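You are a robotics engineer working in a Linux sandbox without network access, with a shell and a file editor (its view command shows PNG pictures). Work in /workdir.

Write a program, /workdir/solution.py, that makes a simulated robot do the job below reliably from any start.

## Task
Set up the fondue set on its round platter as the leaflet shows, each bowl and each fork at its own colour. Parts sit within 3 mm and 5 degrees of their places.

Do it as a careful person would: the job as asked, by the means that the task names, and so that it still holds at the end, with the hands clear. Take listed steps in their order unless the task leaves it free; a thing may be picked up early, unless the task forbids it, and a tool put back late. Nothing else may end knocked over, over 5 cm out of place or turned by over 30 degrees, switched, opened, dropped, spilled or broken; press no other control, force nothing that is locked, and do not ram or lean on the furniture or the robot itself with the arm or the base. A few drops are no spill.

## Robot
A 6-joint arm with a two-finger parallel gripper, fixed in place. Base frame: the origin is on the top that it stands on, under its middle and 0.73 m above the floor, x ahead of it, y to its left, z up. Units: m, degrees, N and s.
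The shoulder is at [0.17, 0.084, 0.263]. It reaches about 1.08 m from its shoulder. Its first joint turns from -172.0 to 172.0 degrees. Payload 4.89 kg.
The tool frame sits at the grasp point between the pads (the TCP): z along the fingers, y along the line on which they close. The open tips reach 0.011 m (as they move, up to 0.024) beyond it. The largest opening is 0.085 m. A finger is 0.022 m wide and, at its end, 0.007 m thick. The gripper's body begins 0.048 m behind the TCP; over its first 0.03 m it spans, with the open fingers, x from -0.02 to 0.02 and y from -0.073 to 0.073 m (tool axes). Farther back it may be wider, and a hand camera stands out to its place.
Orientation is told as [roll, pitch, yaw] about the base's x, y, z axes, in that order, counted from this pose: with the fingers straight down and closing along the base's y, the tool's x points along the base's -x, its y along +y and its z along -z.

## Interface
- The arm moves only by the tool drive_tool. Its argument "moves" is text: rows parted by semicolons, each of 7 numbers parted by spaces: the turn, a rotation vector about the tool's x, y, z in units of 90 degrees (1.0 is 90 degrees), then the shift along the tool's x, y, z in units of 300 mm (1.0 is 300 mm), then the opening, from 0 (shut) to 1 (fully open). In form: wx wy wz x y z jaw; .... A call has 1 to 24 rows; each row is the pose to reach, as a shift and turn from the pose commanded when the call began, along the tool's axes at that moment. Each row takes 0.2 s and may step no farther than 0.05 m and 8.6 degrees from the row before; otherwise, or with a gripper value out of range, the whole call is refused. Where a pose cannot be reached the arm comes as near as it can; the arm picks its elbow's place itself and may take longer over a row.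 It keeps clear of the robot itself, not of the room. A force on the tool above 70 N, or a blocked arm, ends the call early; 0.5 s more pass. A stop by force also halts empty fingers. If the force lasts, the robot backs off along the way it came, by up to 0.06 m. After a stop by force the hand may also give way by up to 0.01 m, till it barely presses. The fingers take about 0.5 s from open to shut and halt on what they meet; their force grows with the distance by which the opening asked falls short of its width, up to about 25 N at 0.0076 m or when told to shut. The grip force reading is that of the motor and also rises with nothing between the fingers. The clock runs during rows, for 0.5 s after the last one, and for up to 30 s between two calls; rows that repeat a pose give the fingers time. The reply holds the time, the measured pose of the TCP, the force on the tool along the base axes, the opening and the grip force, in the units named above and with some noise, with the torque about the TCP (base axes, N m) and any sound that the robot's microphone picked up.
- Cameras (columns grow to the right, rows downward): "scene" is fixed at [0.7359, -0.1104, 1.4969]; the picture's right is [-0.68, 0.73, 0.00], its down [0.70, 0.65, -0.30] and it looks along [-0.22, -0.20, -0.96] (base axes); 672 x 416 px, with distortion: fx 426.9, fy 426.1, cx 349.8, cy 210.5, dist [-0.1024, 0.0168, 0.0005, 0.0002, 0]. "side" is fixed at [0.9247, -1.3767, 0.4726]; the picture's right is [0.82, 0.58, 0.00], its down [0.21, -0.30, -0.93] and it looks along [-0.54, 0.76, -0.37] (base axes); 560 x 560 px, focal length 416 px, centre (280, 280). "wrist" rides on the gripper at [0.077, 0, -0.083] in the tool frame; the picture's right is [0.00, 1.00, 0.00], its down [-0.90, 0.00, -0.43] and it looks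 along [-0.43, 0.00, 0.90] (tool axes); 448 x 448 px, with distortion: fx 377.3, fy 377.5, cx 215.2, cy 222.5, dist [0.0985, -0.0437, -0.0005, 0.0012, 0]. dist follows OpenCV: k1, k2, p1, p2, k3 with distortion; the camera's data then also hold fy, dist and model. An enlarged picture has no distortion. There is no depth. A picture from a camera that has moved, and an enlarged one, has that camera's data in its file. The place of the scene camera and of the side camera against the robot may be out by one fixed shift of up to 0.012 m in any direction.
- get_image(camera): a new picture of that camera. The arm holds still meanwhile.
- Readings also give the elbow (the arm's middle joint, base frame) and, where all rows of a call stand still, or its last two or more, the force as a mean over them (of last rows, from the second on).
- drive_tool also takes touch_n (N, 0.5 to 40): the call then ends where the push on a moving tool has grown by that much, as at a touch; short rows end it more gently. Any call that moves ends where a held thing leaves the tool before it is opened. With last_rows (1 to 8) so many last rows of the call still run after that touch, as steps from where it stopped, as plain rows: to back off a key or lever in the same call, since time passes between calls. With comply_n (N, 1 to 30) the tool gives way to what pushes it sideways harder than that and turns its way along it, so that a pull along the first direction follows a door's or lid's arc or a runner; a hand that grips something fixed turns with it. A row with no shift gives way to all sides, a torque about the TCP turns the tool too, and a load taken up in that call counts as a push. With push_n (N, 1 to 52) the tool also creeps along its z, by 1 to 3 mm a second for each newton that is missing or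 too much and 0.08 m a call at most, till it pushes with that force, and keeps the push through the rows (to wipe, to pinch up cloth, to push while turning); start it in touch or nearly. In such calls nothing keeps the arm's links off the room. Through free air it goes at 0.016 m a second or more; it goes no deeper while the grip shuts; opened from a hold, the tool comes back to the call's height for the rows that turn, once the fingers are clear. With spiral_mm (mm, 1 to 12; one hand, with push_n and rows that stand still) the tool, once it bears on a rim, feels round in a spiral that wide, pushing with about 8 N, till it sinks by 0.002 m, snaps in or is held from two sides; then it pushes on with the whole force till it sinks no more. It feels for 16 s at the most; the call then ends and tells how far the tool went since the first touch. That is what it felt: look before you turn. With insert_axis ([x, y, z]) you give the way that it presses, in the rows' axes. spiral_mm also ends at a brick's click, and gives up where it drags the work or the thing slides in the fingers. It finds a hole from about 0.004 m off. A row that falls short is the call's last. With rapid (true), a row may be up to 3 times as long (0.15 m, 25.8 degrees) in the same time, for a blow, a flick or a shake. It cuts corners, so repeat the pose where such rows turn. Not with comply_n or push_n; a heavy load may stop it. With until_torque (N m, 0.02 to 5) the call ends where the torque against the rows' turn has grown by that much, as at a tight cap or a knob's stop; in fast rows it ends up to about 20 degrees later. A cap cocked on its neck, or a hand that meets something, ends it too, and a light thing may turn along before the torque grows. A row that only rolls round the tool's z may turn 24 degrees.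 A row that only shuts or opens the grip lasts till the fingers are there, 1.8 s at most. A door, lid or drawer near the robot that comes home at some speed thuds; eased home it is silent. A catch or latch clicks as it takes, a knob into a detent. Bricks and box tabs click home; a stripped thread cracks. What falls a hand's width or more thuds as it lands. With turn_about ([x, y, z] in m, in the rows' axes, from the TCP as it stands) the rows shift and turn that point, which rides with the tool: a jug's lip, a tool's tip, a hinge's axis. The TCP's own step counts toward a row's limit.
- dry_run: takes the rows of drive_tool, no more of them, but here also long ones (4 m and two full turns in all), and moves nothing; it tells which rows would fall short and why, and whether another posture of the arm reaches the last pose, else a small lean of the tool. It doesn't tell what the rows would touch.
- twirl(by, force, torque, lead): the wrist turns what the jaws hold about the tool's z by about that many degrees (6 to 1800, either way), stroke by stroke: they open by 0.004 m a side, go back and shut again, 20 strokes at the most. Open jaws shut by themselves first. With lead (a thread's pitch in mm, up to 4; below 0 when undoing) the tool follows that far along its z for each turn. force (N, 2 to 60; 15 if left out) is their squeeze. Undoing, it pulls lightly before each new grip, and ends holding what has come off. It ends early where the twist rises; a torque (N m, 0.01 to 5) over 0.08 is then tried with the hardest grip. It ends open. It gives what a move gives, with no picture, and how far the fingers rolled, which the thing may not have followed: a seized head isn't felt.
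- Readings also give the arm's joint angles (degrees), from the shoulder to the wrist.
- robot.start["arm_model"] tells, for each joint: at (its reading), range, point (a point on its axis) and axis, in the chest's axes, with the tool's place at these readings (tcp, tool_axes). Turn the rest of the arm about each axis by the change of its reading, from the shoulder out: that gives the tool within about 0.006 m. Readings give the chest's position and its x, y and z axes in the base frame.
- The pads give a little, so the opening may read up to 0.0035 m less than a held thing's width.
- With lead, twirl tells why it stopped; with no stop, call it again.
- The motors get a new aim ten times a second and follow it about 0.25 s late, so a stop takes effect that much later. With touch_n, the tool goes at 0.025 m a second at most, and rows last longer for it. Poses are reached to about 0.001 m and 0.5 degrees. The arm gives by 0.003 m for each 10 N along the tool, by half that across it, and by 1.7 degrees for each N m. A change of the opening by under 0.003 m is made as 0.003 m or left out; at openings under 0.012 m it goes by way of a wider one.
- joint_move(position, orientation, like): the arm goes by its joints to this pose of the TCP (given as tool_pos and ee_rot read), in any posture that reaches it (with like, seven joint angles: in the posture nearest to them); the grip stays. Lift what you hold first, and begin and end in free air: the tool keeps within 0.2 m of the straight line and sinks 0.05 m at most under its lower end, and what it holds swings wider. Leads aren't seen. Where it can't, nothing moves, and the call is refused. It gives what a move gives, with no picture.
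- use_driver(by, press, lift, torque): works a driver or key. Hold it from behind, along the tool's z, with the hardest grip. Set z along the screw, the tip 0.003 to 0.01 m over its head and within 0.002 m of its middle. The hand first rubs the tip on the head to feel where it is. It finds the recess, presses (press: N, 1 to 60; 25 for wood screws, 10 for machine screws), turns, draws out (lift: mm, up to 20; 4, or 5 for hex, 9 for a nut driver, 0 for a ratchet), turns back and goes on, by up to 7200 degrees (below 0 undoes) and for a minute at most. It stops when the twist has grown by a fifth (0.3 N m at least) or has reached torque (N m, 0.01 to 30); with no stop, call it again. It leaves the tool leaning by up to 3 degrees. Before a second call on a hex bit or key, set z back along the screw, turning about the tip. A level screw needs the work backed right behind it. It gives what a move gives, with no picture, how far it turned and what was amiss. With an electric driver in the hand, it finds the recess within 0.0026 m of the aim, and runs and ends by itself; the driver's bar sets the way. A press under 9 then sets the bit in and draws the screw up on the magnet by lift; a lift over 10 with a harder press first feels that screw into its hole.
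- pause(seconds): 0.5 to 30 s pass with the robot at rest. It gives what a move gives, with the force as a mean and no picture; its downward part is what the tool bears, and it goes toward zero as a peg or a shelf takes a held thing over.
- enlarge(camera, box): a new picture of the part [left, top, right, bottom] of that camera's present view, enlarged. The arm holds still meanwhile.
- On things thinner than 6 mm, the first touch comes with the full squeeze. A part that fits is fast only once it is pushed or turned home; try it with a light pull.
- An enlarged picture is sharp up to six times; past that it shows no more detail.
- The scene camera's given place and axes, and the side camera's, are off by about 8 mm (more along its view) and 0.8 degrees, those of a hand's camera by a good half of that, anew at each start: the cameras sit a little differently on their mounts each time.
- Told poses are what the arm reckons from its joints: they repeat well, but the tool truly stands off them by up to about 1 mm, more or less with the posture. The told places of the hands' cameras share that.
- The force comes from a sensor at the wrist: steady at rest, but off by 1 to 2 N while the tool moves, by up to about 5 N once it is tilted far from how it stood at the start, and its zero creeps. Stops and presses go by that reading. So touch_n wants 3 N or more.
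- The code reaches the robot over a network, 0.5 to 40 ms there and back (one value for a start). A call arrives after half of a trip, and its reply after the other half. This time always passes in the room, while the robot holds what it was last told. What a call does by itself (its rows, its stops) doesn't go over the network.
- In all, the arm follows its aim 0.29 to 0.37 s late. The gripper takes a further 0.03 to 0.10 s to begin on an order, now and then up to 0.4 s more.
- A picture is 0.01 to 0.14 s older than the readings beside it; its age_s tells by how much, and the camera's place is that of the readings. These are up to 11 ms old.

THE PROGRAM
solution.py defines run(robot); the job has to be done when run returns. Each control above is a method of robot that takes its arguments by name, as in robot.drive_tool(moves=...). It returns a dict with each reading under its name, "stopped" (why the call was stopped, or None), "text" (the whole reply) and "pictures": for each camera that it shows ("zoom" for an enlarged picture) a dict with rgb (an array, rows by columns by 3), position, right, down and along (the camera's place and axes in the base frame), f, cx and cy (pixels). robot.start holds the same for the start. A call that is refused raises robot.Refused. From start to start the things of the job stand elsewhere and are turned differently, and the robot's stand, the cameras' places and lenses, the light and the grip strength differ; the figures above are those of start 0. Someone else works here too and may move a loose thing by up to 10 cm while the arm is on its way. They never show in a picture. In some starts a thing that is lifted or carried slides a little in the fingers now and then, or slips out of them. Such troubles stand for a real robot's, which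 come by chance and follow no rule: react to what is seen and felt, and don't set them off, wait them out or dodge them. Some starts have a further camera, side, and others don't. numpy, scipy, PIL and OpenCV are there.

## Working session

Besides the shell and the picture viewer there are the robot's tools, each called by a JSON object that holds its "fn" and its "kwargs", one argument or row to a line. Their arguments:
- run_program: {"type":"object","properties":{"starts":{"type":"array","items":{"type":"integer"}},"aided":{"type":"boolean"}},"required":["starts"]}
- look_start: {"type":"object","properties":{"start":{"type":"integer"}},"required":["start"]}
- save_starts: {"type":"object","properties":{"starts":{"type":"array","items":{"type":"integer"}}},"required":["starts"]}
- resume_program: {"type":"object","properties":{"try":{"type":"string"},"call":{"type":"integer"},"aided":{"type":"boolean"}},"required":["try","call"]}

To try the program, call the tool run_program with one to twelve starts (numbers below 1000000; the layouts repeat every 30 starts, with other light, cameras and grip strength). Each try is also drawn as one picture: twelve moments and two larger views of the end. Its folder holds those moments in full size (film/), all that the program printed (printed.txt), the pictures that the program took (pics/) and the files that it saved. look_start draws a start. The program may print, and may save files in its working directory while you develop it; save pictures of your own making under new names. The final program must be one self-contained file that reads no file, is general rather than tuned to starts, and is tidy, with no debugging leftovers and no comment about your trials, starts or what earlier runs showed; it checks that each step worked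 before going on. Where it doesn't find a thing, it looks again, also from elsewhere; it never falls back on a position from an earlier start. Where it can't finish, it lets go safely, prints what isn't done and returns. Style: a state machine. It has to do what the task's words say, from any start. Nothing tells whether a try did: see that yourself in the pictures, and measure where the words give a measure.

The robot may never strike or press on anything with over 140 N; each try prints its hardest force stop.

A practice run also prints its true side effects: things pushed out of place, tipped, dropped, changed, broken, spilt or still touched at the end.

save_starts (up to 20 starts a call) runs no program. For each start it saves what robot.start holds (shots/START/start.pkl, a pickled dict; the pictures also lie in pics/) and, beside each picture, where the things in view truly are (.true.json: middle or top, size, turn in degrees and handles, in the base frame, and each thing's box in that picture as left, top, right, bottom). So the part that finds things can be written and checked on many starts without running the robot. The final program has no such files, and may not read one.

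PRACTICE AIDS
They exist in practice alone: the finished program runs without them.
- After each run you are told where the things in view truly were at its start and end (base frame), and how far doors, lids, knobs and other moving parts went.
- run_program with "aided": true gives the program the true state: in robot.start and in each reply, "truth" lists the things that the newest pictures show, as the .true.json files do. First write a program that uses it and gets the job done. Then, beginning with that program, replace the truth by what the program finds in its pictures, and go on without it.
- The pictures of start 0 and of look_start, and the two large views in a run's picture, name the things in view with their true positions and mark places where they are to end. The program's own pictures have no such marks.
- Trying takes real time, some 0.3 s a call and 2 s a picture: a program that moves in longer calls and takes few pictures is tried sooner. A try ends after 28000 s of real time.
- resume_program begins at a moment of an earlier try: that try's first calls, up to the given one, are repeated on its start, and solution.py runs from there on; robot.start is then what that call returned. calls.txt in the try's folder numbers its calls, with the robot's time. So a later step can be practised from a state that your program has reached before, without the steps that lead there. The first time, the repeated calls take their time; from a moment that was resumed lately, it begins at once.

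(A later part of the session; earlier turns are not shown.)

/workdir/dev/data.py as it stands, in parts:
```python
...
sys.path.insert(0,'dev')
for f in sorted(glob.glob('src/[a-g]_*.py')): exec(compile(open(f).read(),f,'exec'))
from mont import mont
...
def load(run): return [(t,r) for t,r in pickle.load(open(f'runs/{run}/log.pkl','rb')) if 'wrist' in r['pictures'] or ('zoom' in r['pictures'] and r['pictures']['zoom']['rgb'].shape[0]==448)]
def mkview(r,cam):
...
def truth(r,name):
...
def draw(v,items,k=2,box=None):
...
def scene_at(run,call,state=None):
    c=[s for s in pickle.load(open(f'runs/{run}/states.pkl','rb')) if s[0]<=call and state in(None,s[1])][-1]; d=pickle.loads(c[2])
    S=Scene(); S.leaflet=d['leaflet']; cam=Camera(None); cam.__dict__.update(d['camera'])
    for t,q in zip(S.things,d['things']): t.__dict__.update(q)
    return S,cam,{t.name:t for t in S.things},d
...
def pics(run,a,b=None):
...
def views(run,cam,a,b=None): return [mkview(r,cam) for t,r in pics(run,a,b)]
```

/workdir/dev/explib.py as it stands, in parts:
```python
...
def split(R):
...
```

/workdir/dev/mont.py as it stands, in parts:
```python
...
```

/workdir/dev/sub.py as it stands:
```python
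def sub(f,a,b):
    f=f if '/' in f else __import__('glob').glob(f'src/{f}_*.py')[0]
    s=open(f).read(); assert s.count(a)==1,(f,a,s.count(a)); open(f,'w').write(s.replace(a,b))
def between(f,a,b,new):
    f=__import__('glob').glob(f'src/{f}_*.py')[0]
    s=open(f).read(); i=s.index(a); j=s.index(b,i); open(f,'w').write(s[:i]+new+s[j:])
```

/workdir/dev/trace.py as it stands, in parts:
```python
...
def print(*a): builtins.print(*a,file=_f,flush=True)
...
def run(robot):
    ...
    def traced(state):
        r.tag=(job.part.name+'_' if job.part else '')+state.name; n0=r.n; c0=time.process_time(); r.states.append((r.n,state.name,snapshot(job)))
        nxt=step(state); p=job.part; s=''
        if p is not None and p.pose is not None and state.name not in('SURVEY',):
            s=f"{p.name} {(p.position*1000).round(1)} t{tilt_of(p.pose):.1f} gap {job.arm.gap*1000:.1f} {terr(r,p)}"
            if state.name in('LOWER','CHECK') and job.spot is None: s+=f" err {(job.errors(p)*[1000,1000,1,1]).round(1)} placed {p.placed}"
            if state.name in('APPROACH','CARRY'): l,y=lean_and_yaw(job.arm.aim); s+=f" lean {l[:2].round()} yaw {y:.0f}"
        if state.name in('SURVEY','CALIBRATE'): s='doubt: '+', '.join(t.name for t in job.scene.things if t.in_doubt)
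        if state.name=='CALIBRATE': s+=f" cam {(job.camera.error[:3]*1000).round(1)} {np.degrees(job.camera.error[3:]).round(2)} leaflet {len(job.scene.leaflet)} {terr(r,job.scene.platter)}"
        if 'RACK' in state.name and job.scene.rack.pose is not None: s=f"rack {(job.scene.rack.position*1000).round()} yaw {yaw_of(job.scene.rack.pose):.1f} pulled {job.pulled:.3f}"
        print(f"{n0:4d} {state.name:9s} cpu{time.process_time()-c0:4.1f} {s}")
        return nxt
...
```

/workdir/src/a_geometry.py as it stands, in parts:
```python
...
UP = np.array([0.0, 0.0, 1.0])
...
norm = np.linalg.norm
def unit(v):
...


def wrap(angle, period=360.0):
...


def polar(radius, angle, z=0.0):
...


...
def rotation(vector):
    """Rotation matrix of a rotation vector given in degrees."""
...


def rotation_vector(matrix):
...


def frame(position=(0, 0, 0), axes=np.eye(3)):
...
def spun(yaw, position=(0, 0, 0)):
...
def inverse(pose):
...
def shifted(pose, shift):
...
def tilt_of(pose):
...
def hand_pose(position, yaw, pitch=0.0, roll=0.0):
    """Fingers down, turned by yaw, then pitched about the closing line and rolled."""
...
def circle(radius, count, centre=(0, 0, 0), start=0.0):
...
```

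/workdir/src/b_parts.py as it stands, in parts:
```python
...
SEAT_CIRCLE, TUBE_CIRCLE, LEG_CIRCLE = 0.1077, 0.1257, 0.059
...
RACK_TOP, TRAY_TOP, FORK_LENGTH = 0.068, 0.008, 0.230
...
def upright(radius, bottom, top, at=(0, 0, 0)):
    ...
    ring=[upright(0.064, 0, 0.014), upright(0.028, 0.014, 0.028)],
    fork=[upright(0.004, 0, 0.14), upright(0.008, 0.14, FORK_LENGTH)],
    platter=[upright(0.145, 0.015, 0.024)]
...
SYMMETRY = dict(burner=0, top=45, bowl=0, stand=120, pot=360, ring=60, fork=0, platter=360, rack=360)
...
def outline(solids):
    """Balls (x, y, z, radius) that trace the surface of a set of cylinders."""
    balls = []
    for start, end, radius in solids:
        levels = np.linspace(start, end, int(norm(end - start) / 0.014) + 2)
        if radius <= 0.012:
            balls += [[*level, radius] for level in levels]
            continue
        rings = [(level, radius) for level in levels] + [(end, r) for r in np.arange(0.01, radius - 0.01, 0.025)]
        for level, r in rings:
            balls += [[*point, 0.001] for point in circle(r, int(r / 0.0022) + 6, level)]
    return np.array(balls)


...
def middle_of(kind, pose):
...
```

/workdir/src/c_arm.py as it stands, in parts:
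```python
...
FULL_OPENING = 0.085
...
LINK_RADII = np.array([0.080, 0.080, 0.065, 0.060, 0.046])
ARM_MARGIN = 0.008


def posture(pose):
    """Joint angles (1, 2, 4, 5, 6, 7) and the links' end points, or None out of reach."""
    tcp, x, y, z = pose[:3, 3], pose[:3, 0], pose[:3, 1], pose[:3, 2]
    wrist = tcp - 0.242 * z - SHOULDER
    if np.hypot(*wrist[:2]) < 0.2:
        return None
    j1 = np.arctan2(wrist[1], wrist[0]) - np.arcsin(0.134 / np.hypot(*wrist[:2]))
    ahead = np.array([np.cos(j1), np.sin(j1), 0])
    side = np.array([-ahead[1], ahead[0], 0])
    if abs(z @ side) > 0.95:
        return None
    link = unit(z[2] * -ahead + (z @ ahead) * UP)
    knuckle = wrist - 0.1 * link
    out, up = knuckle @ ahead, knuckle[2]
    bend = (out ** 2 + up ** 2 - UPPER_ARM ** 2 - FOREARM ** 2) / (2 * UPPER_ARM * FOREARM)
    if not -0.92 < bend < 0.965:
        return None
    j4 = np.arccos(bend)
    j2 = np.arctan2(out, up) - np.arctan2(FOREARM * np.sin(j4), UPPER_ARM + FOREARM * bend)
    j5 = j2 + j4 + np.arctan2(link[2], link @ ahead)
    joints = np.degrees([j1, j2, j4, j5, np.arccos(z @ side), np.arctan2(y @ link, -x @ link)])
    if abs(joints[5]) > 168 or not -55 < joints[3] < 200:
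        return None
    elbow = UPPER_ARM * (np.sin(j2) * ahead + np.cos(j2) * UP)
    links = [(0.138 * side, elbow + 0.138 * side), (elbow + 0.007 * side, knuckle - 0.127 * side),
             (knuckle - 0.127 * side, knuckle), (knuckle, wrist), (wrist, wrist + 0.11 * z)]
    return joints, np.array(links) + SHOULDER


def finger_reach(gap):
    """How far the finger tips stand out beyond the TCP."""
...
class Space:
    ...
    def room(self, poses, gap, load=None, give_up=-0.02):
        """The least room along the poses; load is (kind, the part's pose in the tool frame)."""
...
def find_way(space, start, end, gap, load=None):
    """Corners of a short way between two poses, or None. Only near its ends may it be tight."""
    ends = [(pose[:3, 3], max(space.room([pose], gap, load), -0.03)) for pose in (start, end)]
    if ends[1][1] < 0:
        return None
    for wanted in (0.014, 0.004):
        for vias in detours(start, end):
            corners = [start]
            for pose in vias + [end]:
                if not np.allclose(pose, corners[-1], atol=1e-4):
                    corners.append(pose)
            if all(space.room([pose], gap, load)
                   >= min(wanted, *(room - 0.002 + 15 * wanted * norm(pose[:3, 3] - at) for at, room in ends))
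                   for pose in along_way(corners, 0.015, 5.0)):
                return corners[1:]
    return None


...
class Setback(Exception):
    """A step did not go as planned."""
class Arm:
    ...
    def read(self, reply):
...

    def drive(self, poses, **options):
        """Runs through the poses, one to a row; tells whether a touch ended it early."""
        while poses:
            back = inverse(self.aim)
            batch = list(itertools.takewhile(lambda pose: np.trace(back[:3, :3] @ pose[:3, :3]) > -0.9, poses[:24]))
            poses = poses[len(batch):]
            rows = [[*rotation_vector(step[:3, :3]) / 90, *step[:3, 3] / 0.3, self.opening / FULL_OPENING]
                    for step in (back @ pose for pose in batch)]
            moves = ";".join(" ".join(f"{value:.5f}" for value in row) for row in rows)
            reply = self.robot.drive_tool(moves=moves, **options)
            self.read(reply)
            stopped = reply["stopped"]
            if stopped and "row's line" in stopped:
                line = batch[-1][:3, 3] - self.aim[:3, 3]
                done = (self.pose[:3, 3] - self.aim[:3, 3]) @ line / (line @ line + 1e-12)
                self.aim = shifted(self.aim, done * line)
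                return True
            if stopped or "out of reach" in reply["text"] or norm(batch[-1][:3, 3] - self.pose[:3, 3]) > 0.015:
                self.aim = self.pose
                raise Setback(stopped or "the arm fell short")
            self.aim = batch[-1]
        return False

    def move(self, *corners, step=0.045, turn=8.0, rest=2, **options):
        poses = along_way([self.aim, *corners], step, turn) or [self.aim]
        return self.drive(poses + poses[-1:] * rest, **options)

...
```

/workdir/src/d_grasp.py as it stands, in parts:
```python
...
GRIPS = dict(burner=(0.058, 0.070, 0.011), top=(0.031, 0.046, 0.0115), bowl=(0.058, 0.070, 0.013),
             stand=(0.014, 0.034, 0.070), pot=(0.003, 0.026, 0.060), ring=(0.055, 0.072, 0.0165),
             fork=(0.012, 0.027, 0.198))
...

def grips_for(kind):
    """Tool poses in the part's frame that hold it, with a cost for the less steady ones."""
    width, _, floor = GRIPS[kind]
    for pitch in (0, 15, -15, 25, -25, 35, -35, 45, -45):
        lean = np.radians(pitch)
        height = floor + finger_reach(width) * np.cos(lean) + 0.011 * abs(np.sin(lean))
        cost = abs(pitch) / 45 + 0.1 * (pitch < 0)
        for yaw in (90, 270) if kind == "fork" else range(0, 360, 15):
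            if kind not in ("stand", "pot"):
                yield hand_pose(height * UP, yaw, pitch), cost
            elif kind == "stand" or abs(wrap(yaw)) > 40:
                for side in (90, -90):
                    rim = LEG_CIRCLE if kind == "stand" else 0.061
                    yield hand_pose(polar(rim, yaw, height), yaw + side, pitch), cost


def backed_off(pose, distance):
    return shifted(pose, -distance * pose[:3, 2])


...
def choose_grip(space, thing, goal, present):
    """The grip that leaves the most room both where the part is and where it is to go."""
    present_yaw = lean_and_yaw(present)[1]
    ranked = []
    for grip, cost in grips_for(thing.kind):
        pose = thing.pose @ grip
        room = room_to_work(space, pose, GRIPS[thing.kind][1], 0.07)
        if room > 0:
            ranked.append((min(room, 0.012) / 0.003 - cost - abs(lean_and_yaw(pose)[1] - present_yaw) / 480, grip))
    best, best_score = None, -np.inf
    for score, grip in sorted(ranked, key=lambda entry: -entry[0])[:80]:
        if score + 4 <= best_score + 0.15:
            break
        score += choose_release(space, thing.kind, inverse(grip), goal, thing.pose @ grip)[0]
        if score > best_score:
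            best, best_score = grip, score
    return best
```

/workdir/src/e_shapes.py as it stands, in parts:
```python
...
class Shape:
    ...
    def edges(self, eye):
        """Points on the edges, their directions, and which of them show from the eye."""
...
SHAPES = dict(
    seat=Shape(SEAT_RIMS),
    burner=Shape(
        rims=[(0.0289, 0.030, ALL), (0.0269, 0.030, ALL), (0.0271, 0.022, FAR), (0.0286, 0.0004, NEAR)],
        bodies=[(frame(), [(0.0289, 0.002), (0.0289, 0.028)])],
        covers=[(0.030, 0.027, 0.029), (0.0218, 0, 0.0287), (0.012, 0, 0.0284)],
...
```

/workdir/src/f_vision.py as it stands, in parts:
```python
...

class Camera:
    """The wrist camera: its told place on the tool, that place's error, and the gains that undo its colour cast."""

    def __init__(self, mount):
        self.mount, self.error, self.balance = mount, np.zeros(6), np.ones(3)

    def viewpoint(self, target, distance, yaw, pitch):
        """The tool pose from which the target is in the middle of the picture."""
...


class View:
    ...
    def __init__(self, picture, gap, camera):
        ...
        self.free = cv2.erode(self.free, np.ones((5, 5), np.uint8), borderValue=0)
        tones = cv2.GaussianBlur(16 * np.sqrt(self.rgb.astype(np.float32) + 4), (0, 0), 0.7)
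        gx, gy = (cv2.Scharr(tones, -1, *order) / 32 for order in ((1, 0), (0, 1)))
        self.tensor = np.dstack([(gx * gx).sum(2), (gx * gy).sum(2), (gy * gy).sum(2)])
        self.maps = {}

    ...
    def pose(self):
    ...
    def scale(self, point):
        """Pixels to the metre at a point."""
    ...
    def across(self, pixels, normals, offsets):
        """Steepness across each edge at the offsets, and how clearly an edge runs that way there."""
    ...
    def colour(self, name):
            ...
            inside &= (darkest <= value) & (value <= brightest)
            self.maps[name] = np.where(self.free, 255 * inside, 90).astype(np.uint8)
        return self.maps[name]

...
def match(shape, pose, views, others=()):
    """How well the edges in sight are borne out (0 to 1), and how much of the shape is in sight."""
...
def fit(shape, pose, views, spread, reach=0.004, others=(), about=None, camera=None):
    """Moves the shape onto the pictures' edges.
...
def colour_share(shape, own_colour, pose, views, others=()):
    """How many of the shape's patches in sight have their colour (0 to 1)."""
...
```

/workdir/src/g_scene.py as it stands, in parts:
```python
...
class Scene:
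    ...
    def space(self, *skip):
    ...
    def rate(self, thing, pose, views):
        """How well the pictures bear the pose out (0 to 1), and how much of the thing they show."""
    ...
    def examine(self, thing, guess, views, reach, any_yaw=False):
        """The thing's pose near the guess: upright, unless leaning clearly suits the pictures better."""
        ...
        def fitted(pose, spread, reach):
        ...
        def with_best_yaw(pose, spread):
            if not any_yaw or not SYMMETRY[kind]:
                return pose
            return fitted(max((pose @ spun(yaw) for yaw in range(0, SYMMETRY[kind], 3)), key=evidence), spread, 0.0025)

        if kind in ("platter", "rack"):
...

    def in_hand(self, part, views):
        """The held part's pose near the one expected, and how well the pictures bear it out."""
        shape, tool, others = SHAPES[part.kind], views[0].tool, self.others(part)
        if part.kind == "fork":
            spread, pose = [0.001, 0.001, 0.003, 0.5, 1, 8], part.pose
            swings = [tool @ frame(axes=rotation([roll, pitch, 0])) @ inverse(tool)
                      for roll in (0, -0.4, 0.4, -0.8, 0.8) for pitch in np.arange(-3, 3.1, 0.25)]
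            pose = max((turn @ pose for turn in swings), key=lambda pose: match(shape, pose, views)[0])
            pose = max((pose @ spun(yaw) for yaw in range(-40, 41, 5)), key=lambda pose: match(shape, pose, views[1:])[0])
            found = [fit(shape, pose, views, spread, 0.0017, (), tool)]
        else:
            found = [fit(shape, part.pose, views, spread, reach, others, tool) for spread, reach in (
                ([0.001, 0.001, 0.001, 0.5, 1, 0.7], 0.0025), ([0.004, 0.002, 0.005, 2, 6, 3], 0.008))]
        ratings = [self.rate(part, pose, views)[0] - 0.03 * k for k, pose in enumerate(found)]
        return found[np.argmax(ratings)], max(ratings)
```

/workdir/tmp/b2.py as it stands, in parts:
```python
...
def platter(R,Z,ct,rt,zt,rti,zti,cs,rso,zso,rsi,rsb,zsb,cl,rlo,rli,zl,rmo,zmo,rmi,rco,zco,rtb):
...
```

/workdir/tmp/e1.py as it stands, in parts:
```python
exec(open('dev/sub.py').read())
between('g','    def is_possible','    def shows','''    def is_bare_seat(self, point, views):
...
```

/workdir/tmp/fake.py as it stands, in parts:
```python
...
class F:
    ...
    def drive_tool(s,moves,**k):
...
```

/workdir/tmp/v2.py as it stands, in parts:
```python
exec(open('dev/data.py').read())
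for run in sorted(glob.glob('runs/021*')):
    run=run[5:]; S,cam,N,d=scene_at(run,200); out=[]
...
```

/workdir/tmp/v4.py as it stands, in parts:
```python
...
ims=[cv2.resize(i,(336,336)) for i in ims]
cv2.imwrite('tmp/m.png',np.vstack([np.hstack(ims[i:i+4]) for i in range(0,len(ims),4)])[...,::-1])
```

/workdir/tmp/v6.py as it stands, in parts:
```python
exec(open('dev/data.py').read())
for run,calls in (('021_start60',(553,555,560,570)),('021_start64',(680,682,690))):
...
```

View /workdir/runs/021_start60/film.png

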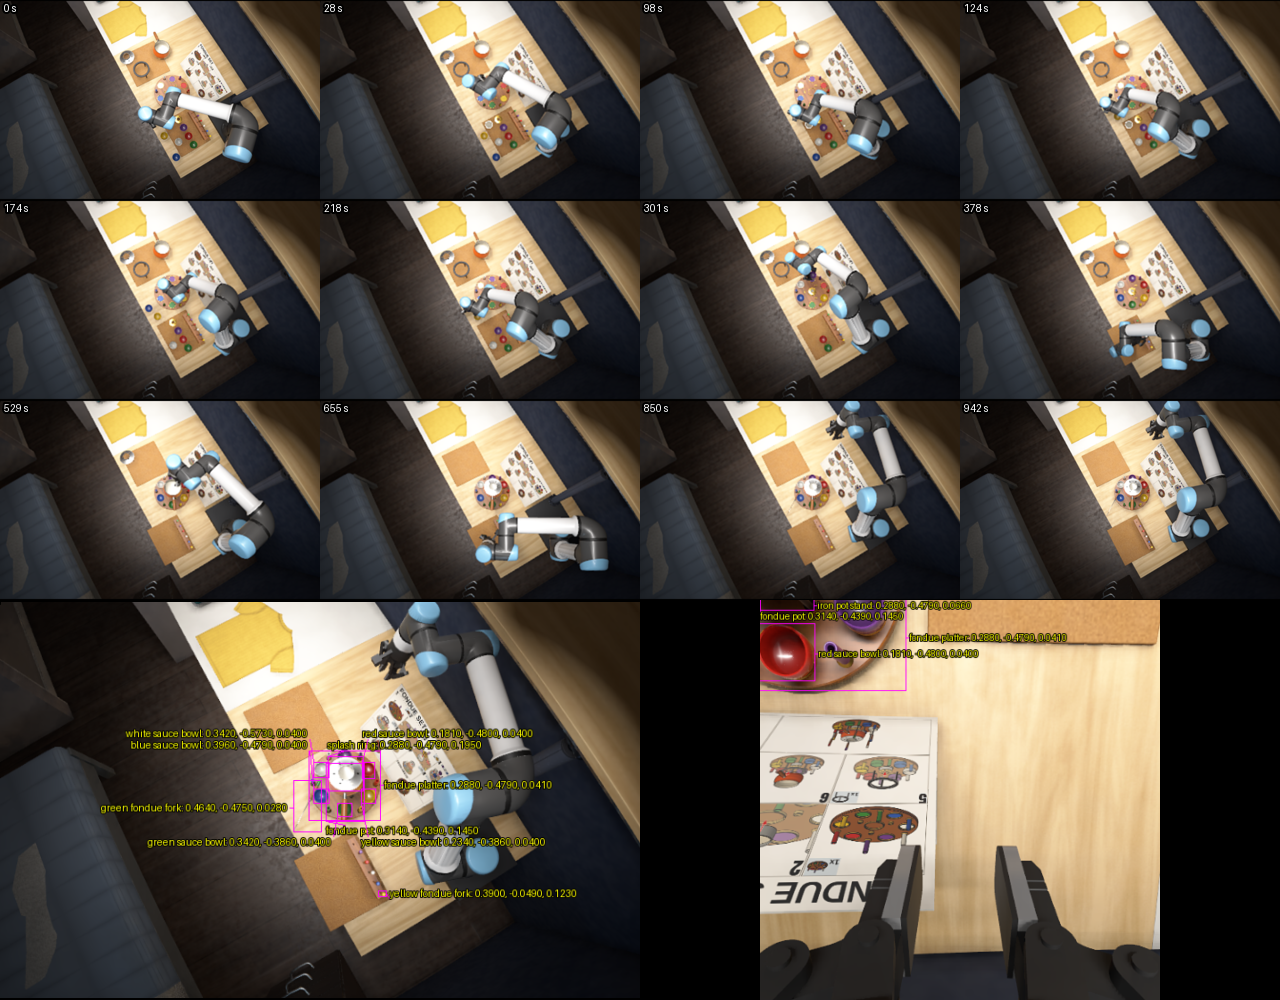

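```bash
cd /workdir; cat > tmp/e2.py <<'EOF'
exec(open('dev/sub.py').read())
# parts
sub('b','fork=[upright(0.004, 0, 0.14), upright(0.008, 0.14, FORK_LENGTH)]','fork=[upright(0.004, 0, 0.14), upright(0.007, 0.14, FORK_LENGTH)]')
sub('b','''        levels = np.linspace(start, end, int(norm(end - start) / 0.014) + 2)
        if radius <= 0.012:
            balls += [[*level, radius] for level in levels]
            continue
''','''        count, inset = int(norm(end - start) / 0.014) + 2, 0.6 * radius * unit(end - start)
        if radius <= 0.012:
            balls += [[*level, radius] for level in np.linspace(start + inset, end - inset, count)]
            continue
        levels = np.linspace(start, end, count)
''')
# arm
sub('c','''    if abs(joints[5]) > 168 or not -55 < joints[3] < 200:
''','''    if joints[0] < MAST_ANGLE or abs(joints[5]) > 168 or not -55 < joints[3] < 200:
''')
sub('c','ARM_MARGIN = 0.008\n','ARM_MARGIN = 0.008\nMAST_ANGLE = -105.0\n')
sub('c','''            if all(space.room([pose], gap, load)
''','''            if all(max(space.room([pose], gap, load), -0.03)
''')
between('c','    def drive(self','    def move(self','''    def send(self, poses, **options):
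        steps = [inverse(self.aim) @ pose for pose in poses]
        rows = [[*rotation_vector(step[:3, :3]) / 90, *step[:3, 3] / 0.3, self.opening / FULL_OPENING]
                for step in steps]
        reply = self.robot.drive_tool(moves=";".join(" ".join(f"{value:.5f}" for value in row) for row in rows),
                                      **options)
        self.read(reply)
        return reply

    def step_back(self, passed):
        """Goes back from the limit of the arm's reach to the last pose that it passed before."""
        nearest = np.argmin([norm(pose - self.pose) for pose in passed])
        self.aim, back = self.pose, passed[max(nearest - 1, 0)]
        self.send(between(self.aim, back)[:22] + [back])

    def drive(self, poses, **options):
        """Runs through the poses, one to a row; tells whether a touch ended it early."""
        while poses:
            back = self.aim[:3, :3].T
            batch = list(itertools.takewhile(lambda pose: np.trace(back @ pose[:3, :3]) > -0.9, poses[:24]))
            poses = poses[len(batch):]
            reply = self.send(batch, **options)
            stopped, fell_short = reply["stopped"], "out of reach" in reply["text"]
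            if stopped and "row's line" in stopped:
                line = batch[-1][:3, 3] - self.aim[:3, 3]
                done = (self.pose[:3, 3] - self.aim[:3, 3]) @ line / (line @ line + 1e-12)
                self.aim = shifted(self.aim, done * line)
                return True
            if fell_short:
                self.step_back([self.aim, *batch])
            if stopped or fell_short or norm(batch[-1][:3, 3] - self.pose[:3, 3]) > 0.015:
                self.aim = self.pose
                raise Setback(stopped or "the arm fell short")
            self.aim = batch[-1]
        return False

''')
# grasp
sub('d','pot=(0.003, 0.026, 0.060)','pot=(0.0065, 0.026, 0.060)')
between('d','def grips_for','def backed_off','''def grips_for(kind):
    """Tool poses in the part's frame that hold it, with a cost for being unsteady or hard to watch."""
    width, _, floor = GRIPS[kind]
    for pitch in (0, 8, -8, 15, -15) if kind == "fork" else (0, 15, -15, 25, -25, 35, -35, 45, -45):
        lean = np.radians(pitch)
        height = floor + finger_reach(width) * np.cos(lean) + 0.011 * abs(np.sin(lean))
        cost = abs(pitch) / 45 + max(-pitch, 0) / 20
        for yaw in (90, 270) if kind == "fork" else range(0, 360, 15):
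            if kind not in ("stand", "pot"):
                yield hand_pose(height * UP, yaw, pitch), cost
            elif kind == "stand" or abs(wrap(yaw)) > 40:
                for side in (90, -90):
                    hides_handle = kind == "pot" and not 0 < wrap(yaw) * side / 90 < 65
                    rim = LEG_CIRCLE if kind == "stand" else 0.061
                    yield hand_pose(polar(rim, yaw, height), yaw + side, pitch), cost + hides_handle


''')
sub('d','"""The grip that leaves the most room both where the part is and where it is to go."""','"""The grip that leaves the most room both where the part is and where it is to go: score and grip."""')
sub('d','''            best, best_score = grip, score
    return best''','''            best, best_score = grip, score
    return best_score, best''')
# vision
sub('f','''        tones = cv2.GaussianBlur(16 * np.sqrt(self.rgb.astype(np.float32) + 4), (0, 0), 0.7)
        gx, gy = (cv2.Scharr(tones, -1, *order) / 32 for order in ((1, 0), (0, 1)))
        self.tensor = np.dstack([(gx * gx).sum(2), (gx * gy).sum(2), (gy * gy).sum(2)])
''','''        self.tensor = edge_tensor(self.rgb)
''')
sub('f','''class Camera:''','''def edge_tensor(rgb):
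    """Products of the colour gradients; in deep shade, where the grain is strong, they are taken more coarsely."""
    tones = 16 * np.sqrt(rgb.astype(np.float32) + 4)
    fine, coarse = (cv2.GaussianBlur(tones, (0, 0), size) for size in (0.7, 1.6))
    brightest = cv2.blur(cv2.dilate(coarse.max(2), np.ones((9, 9))), (9, 9))
    shade = np.clip((135 - brightest) / 35, 0, 1)[..., None]
    gx, gy = (((1 - shade) * cv2.Scharr(fine, -1, *order) + 3 * shade * cv2.Scharr(coarse, -1, *order)) / 32
              for order in ((1, 0), (0, 1)))
    return np.dstack([(gx * gx).sum(2), (gx * gy).sum(2), (gy * gy).sum(2)])


class Camera:''')
EOF
cp -r src tmp/src_021; python3 tmp/e2.py
cat > tmp/v7.py <<'EOF'
import sys
src=sys.argv[1]
s=open('dev/data.py').read().replace("'src/[a-g]_*.py'",repr(src+'/[a-g]_*.py')); exec(s)
rows=[]
for run in sorted(glob.glob('runs/021*')):
  run=run[5:]; sts=pickle.load(open(f'runs/{run}/states.pkl','rb'))
  seen=set()
  for t,r in pics(run,0,420):
    n,name,st=t.split('_')[:3] if t.count('_')>=2 else (0,'','')
    if st not in('APPROACH','GRASP','CHECK') or name.split()[-1] not in('bowl','burner','top') or (name,st) in seen: continue
    seen.add((name,st))
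    T,tilt=truth(r,name)
    if T is None: continue
    S,cam,N,d=scene_at(run,int(n)+1); v=mkview(r,cam); th=N[name]
    if norm(th.position-T[:3,3])>.01: continue
    S.platter.pose is not None
    p=S.examine(th,th.pose,[v],.0035); rt=S.rate(th,p,[v])[0]
    off=max(S.rate(th,S.examine(th,shifted(th.pose,polar(.035,a)),[v],.0035),[v])[0] for a in (0,120,240))
    rows.append((rt,off,norm((p-T)[:2,3])*1000,abs(p-T)[2,3]*1000,abs(tilt_of(p)-tilt)))
    if rt<.55 or off>.38: print(run,t,np.array(rows[-1]))
rows=np.array(rows); print(len(rows),rows.mean(0),rows.min(0),rows.max(0))
EOF
python3 tmp/v7.py tmp/src_021; python3 tmp/v7.py src
```

```text
021_start60 84_burner_GRASP [0.78 0.49 1.33 0.78 0.  ]
021_start60 238_green bowl_GRASP [0.46 0.05 0.82 0.91 0.  ]
021_start62 212_green bowl_GRASP [0.33 0.1  0.84 0.5  0.  ]
021_start63 181_green bowl_APPROACH [0.7  0.53 1.23 0.07 0.  ]
021_start63 184_green bowl_GRASP [0.7  0.77 0.96 0.53 0.  ]
021_start63 210_green bowl_CHECK [0.75 0.57 0.95 0.71 0.  ]
021_start64 111_white bowl_APPROACH [0.8  0.41 0.96 0.19 0.  ]
021_start64 242_blue bowl_APPROACH [0.79 0.45 1.25 0.43 0.  ]
021_start64 305_green bowl_GRASP [0.47 0.07 1.1  0.32 0.  ]
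021_start66 64_yellow bowl_CHECK [0.76 0.55 0.64 0.65 0.  ]
021_start66 225_green bowl_GRASP [0.37 0.05 0.76 1.04 0.  ]
021_start67 85_top_GRASP [0.85 0.43 0.98 0.8  0.01]
021_start67 122_white bowl_APPROACH [0.8  0.4  0.94 0.14 0.  ]
021_start67 125_white bowl_GRASP [0.65 0.51 0.98 0.23 0.01]
021_start67 239_green bowl_GRASP [0.39 0.1  1.18 0.78 0.  ]
122 [0.78 0.15 1.16 0.62 0.03] [0.33 0.04 0.23 0.   0.  ] [0.91 0.77 4.62 2.37 2.9 ]
021_start60 84_burner_GRASP [0.8  0.51 1.33 0.83 0.  ]
021_start60 238_green bowl_GRASP [0.54 0.08 1.34 0.15 0.  ]
021_start62 212_green bowl_GRASP [0.38 0.13 0.82 0.11 0.  ]
021_start63 181_green bowl_APPROACH [0.73 0.51 0.99 0.   0.  ]
021_start63 184_green bowl_GRASP [0.74 0.76 1.32 0.4  0.  ]
021_start63 210_green bowl_CHECK [0.77 0.58 0.86 0.74 0.  ]
021_start64 111_white bowl_APPROACH [0.83 0.42 0.82 0.1  0.  ]
021_start64 242_blue bowl_APPROACH [0.79 0.41 1.22 0.41 0.  ]
021_start64 305_green bowl_GRASP [0.54 0.13 1.11 0.87 0.  ]
021_start66 64_yellow bowl_CHECK [0.76 0.56 0.64 0.65 0.  ]
021_start66 85_burner_GRASP [0.77 0.42 1.14 1.01 0.  ]
021_start66 225_green bowl_GRASP [0.44 0.11 0.72 0.33 0.  ]
021_start67 122_white bowl_APPROACH [0.83 0.4  0.89 0.18 0.  ]
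021_start67 125_white bowl_GRASP [0.67 0.44 0.98 0.27 0.  ]
021_start67 239_green bowl_GRASP [0.45 0.12 1.23 0.37 0.  ]
122 [0.79 0.16 1.14 0.61 0.01] [0.38 0.04 0.24 0.   0.  ] [0.91 0.76 4.58 2.37 0.49]
```

```bash
cd /workdir; cat > tmp/v8.py <<'EOF'
exec(open('dev/data.py').read())
ims=[]
for run,n in (('021_start62',212),('021_start66',225),('021_start67',239)):
    t,r=pics(run,n)[0]; S,cam,N,d=scene_at(run,n-1); v=mkview(r,cam); th=N['green bowl']
    p=S.examine(th,th.pose,[v],.0035); sh=SHAPES['bowl']
    print(match(sh,p,[v]),colour_share(sh,'green',p,[v]))
    pts,px,nm,_=v.edges(sh,p); sl=max(.6,.0004*v.scale(p[:3,3])); c=v.across(px,nm,np.array([-sl,0,sl]))[1].max(1)
    im=(255*(v.rgb/255)**.45).astype(np.uint8)
    for u,k in zip(px,c): cv2.circle(im,tuple(u.astype(int)),1,(int(255*(1-k)),int(255*k),0),-1)
    ims.append(im)
cv2.imwrite('tmp/m.png',np.hstack(ims)[200:,:,::-1])
EOF
python3 tmp/v8.py
```

```text
(np.float64(0.7629067061123682), np.float64(0.8831168831168831)) 0.10174291938997822
(np.float64(0.761760399822431), np.float64(0.8441558441558441)) 0.17320261437908496
(np.float64(0.80050080245096), np.float64(0.7532467532467533)) 0.16666666666666666
```

View /workdir/tmp/m.png

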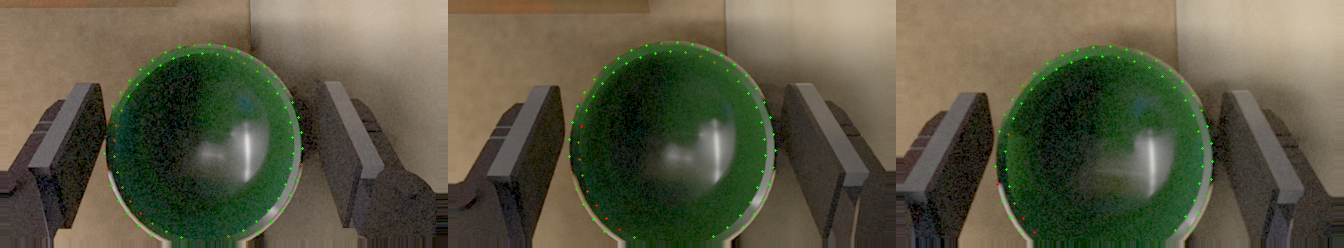

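```bash
cd /workdir; cat > tmp/e3.py <<'EOF'
exec(open('dev/sub.py').read())
sub('f','''            self.maps[name] = np.where(self.free, 255 * inside, 90).astype(np.uint8)
''','''            is_plain = (self.free > 0) & (inside | (value > 0.06))
            self.maps[name] = np.where(is_plain, 255 * inside, 90).astype(np.uint8)
''')
sub('g','''            if not any_yaw or not SYMMETRY[kind]:
                return pose
            return fitted(max((pose @ spun(yaw) for yaw in range(0, SYMMETRY[kind], 3)), key=evidence), spread, 0.0025)
''','''            yaws = range(0, SYMMETRY[kind], 3) if any_yaw else range(-14, 15, 2) if kind == "pot" else ()
            return fitted(max((pose @ spun(yaw) for yaw in yaws), key=evidence), spread, 0.0025) if yaws else pose
''')
between('g','    def in_hand(self','ratings = [self.rate','''    def in_hand(self, part, views):
        """The held part's pose near the one expected, and how well the pictures bear it out."""
        shape, tool, others = SHAPES[part.kind], views[0].tool, self.others(part)

        def swung(roll, pitch):
            return tool @ frame(axes=rotation([roll, pitch, 0])) @ inverse(tool) @ part.pose

        def clearest(poses, views):
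            return max(poses, key=lambda pose: match(shape, pose, views)[0])

        if part.kind == "fork":
            swings = itertools.product((0, -0.4, 0.4, -0.8, 0.8), np.arange(-3, 3.1, 0.25))
            pose = clearest((swung(*swing) for swing in swings), views)
            pose = clearest((pose @ spun(yaw) for yaw in range(-40, 41, 5)), views[1:])
            found = [fit(shape, pose, views, [0.001, 0.001, 0.003, 0.5, 1, 8], 0.0017, (), tool)]
        elif part.kind == "pot":
            found = [clearest((fit(shape, swung(roll, 0), views, [0.002, 0.002, 0.002, 2, 2, 1.5], 0.0035, (), tool)
                               for roll in range(-9, 10, 3)), views)]
        else:
            found = [fit(shape, part.pose, views, spread, reach, others, tool) for spread, reach in (
                ([0.001, 0.001, 0.001, 0.5, 1, 0.7], 0.0025), ([0.004, 0.002, 0.005, 2, 6, 3], 0.008))]
        ''')
sub('g','- 0.03 * k for k, pose','- 0.07 * k for k, pose')
EOF
python3 tmp/e3.py
cat > tmp/v9.py <<'EOF'
exec(open('dev/data.py').read())
for run in sorted(glob.glob('runs/021*')):
  run=run[5:]; sts=pickle.load(open(f'runs/{run}/states.pkl','rb'))
  for n0,st,blob in sts:
    if st!='LIFT': continue
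    S,cam,N,d=scene_at(run,n0,'LIFT'); th=N[d['part']]; ih=d['job']['in_hand']
    if th.kind in('fork','pot'): continue
    out=[]
    for t,r in pics(run,n0+1,n0+12):
        if not any(k in t for k in('LIFT','CARRY','LOWER')) or th.name not in t: continue
        T,tilt=truth(r,th.name)
        if T is None: continue
        v=mkview(r,cam); th.pose=v.tool@ih
        sh=SHAPES[th.kind]
        c=[fit(sh,th.pose,[v],sp,re,S.others(th),v.tool) for sp,re in (([0.001, 0.001, 0.001, 0.5, 1, 0.7], 0.0025), ([0.004, 0.002, 0.005, 2, 6, 3], 0.008))]
        g=S.rate(th,c[1],[v])[0]-S.rate(th,c[0],[v])[0]
        p,rt=S.in_hand(th,[v]); ih=inverse(v.tool)@p
        out.append((norm((middle_of(th.kind,p)-middle_of(th.kind,T))[:2])*1000,abs(tilt_of(p)-tilt),rt,g))
    if out:
        o=np.array(out)
        if o[:,0].max()>2.3 or o[:,1].max()>2.5 or o[:,2].min()<.5: print(run,n0,th.name,'xy',o[:,0].round(1),'t',o[:,1].round(1),'r',o[:,2],'g',o[:,3])
EOF
python3 tmp/v9.py
```

```text
021_start60 159 white bowl xy [0.5 0.5 0.6 1.2 1. ] t [0.2 0.2 0.2 0.3 0.1] r [0.46 0.65 0.69 0.79 0.76] g [ 0.   -0.   -0.06 -0.   -0.03]
021_start60 389 ring xy [2.9 3.1 2.8 2.9 3.4 1.9] t [5.5 5.5 4.9 4.9 4.7 3.6] r [0.39 0.39 0.42 0.46 0.41 0.5 ] g [-0.   -0.02 -0.   -0.05  0.   -0.  ]
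021_start62 146 yellow bowl xy [0.3 0.2 0.6 0.9 0.6] t [0.2 0.5 0.5 0.2 3.2] r [0.75 0.77 0.77 0.73 0.69] g [-0.08 -0.12 -0.01  0.    0.04]
021_start64 115 white bowl xy [1.9 2.2 2.6 3.1 2.8 2.7] t [0.2 0.5 0.8 1.  0.1 0.3] r [0.73 0.71 0.64 0.66 0.74 0.69] g [0.02 0.04 0.03 0.06 0.01 0.04]
021_start64 364 stand xy [1.8 1.8 3.  2.1 2. ] t [1.1 1.  0.7 0.5 0.4] r [0.88 0.87 0.86 0.83 0.81] g [-0.04 -0.05 -0.1  -0.02 -0.  ]
021_start67 126 white bowl xy [1.2 1.5 2.1 2.6 2.8 2.9] t [0.  0.1 0.6 0.7 0.5 0.4] r [0.66 0.68 0.63 0.6  0.69 0.63] g [ 0.03  0.02  0.03 -0.01 -0.01  0.  ]
```

```bash
cd /workdir; cat > tmp/v10.py <<'EOF'
exec(open('dev/data.py').read())
ims=[]
run='021_start60'
S,cam,N,d=scene_at(run,389,'LIFT'); th=N['ring']; ih=d['job']['in_hand']; sh=SHAPES['ring']
for t,r in pics(run,380,404)[1::2][:6]:
    v=mkview(r,cam); T,tilt=truth(r,'ring'); p0=v.tool@ih if int(t[:3])>389 else th.pose
    res=[]
    for roll,pitch in itertools.product((-6,0,6),(-12,-6,0,6,12)):
        g=v.tool@frame(axes=rotation([roll,pitch,0]))@inverse(v.tool)@p0
        p=fit(sh,g,[v],[0.004, 0.002, 0.005, 2, 3, 3],.005,(),v.tool); res.append((match(sh,p,[v])[0],roll,pitch,p))
    b=max(res,key=lambda e:e[0]); print(t,tilt,b[:3],tilt_of(b[3]),(middle_of('ring',b[3])-middle_of('ring',T))*1000,colour_share(sh,None,b[3],[v]),match(sh,p0,[v]))
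    ims.append(draw(v,[(sh,b[3])],k=1))
ims=[cv2.resize(i,(336,336)) for i in ims]
cv2.imwrite('tmp/m.png',np.hstack(ims[:4])[...,::-1])
EOF
python3 tmp/v10.py
```

```text
382_ring_APPROACH 7 (np.float64(0.8011611012598447), 0, 0) 5.974375758172461 [ 2.48  0.03 -1.88] 0.8846153846153846 (np.float64(0.5509652020191925), np.float64(1.0))
388_ring_GRASP 7 (np.float64(0.4359651833351874), 6, 6) 2.8622110509831837 [ 1.79 -2.12  0.97] 0.7083333333333334 (np.float64(0.41602521338788484), np.float64(0.9155555555555556))
392_ring_CARRY 8 (np.float64(0.4330593415772381), 6, 0) 5.063084660579122 [ 0.07 -3.69  1.14] 0.625 (np.float64(0.30540469598830133), np.float64(0.76))
396_ring_CARRY 5 (np.float64(0.43613006746839217), -6, -12) 0.9755084491568363 [ 2.84 -1.29  1.56] 0.9545454545454546 (np.float64(0.38418150798368883), np.float64(0.76))
401_ring_LOWER 4 (np.float64(0.5253042518823812), 6, 0) 0.39126243688864937 [ 1.27 -0.61  0.37] 0.9583333333333334 (np.float64(0.44773031581094397), np.float64(0.76))
```

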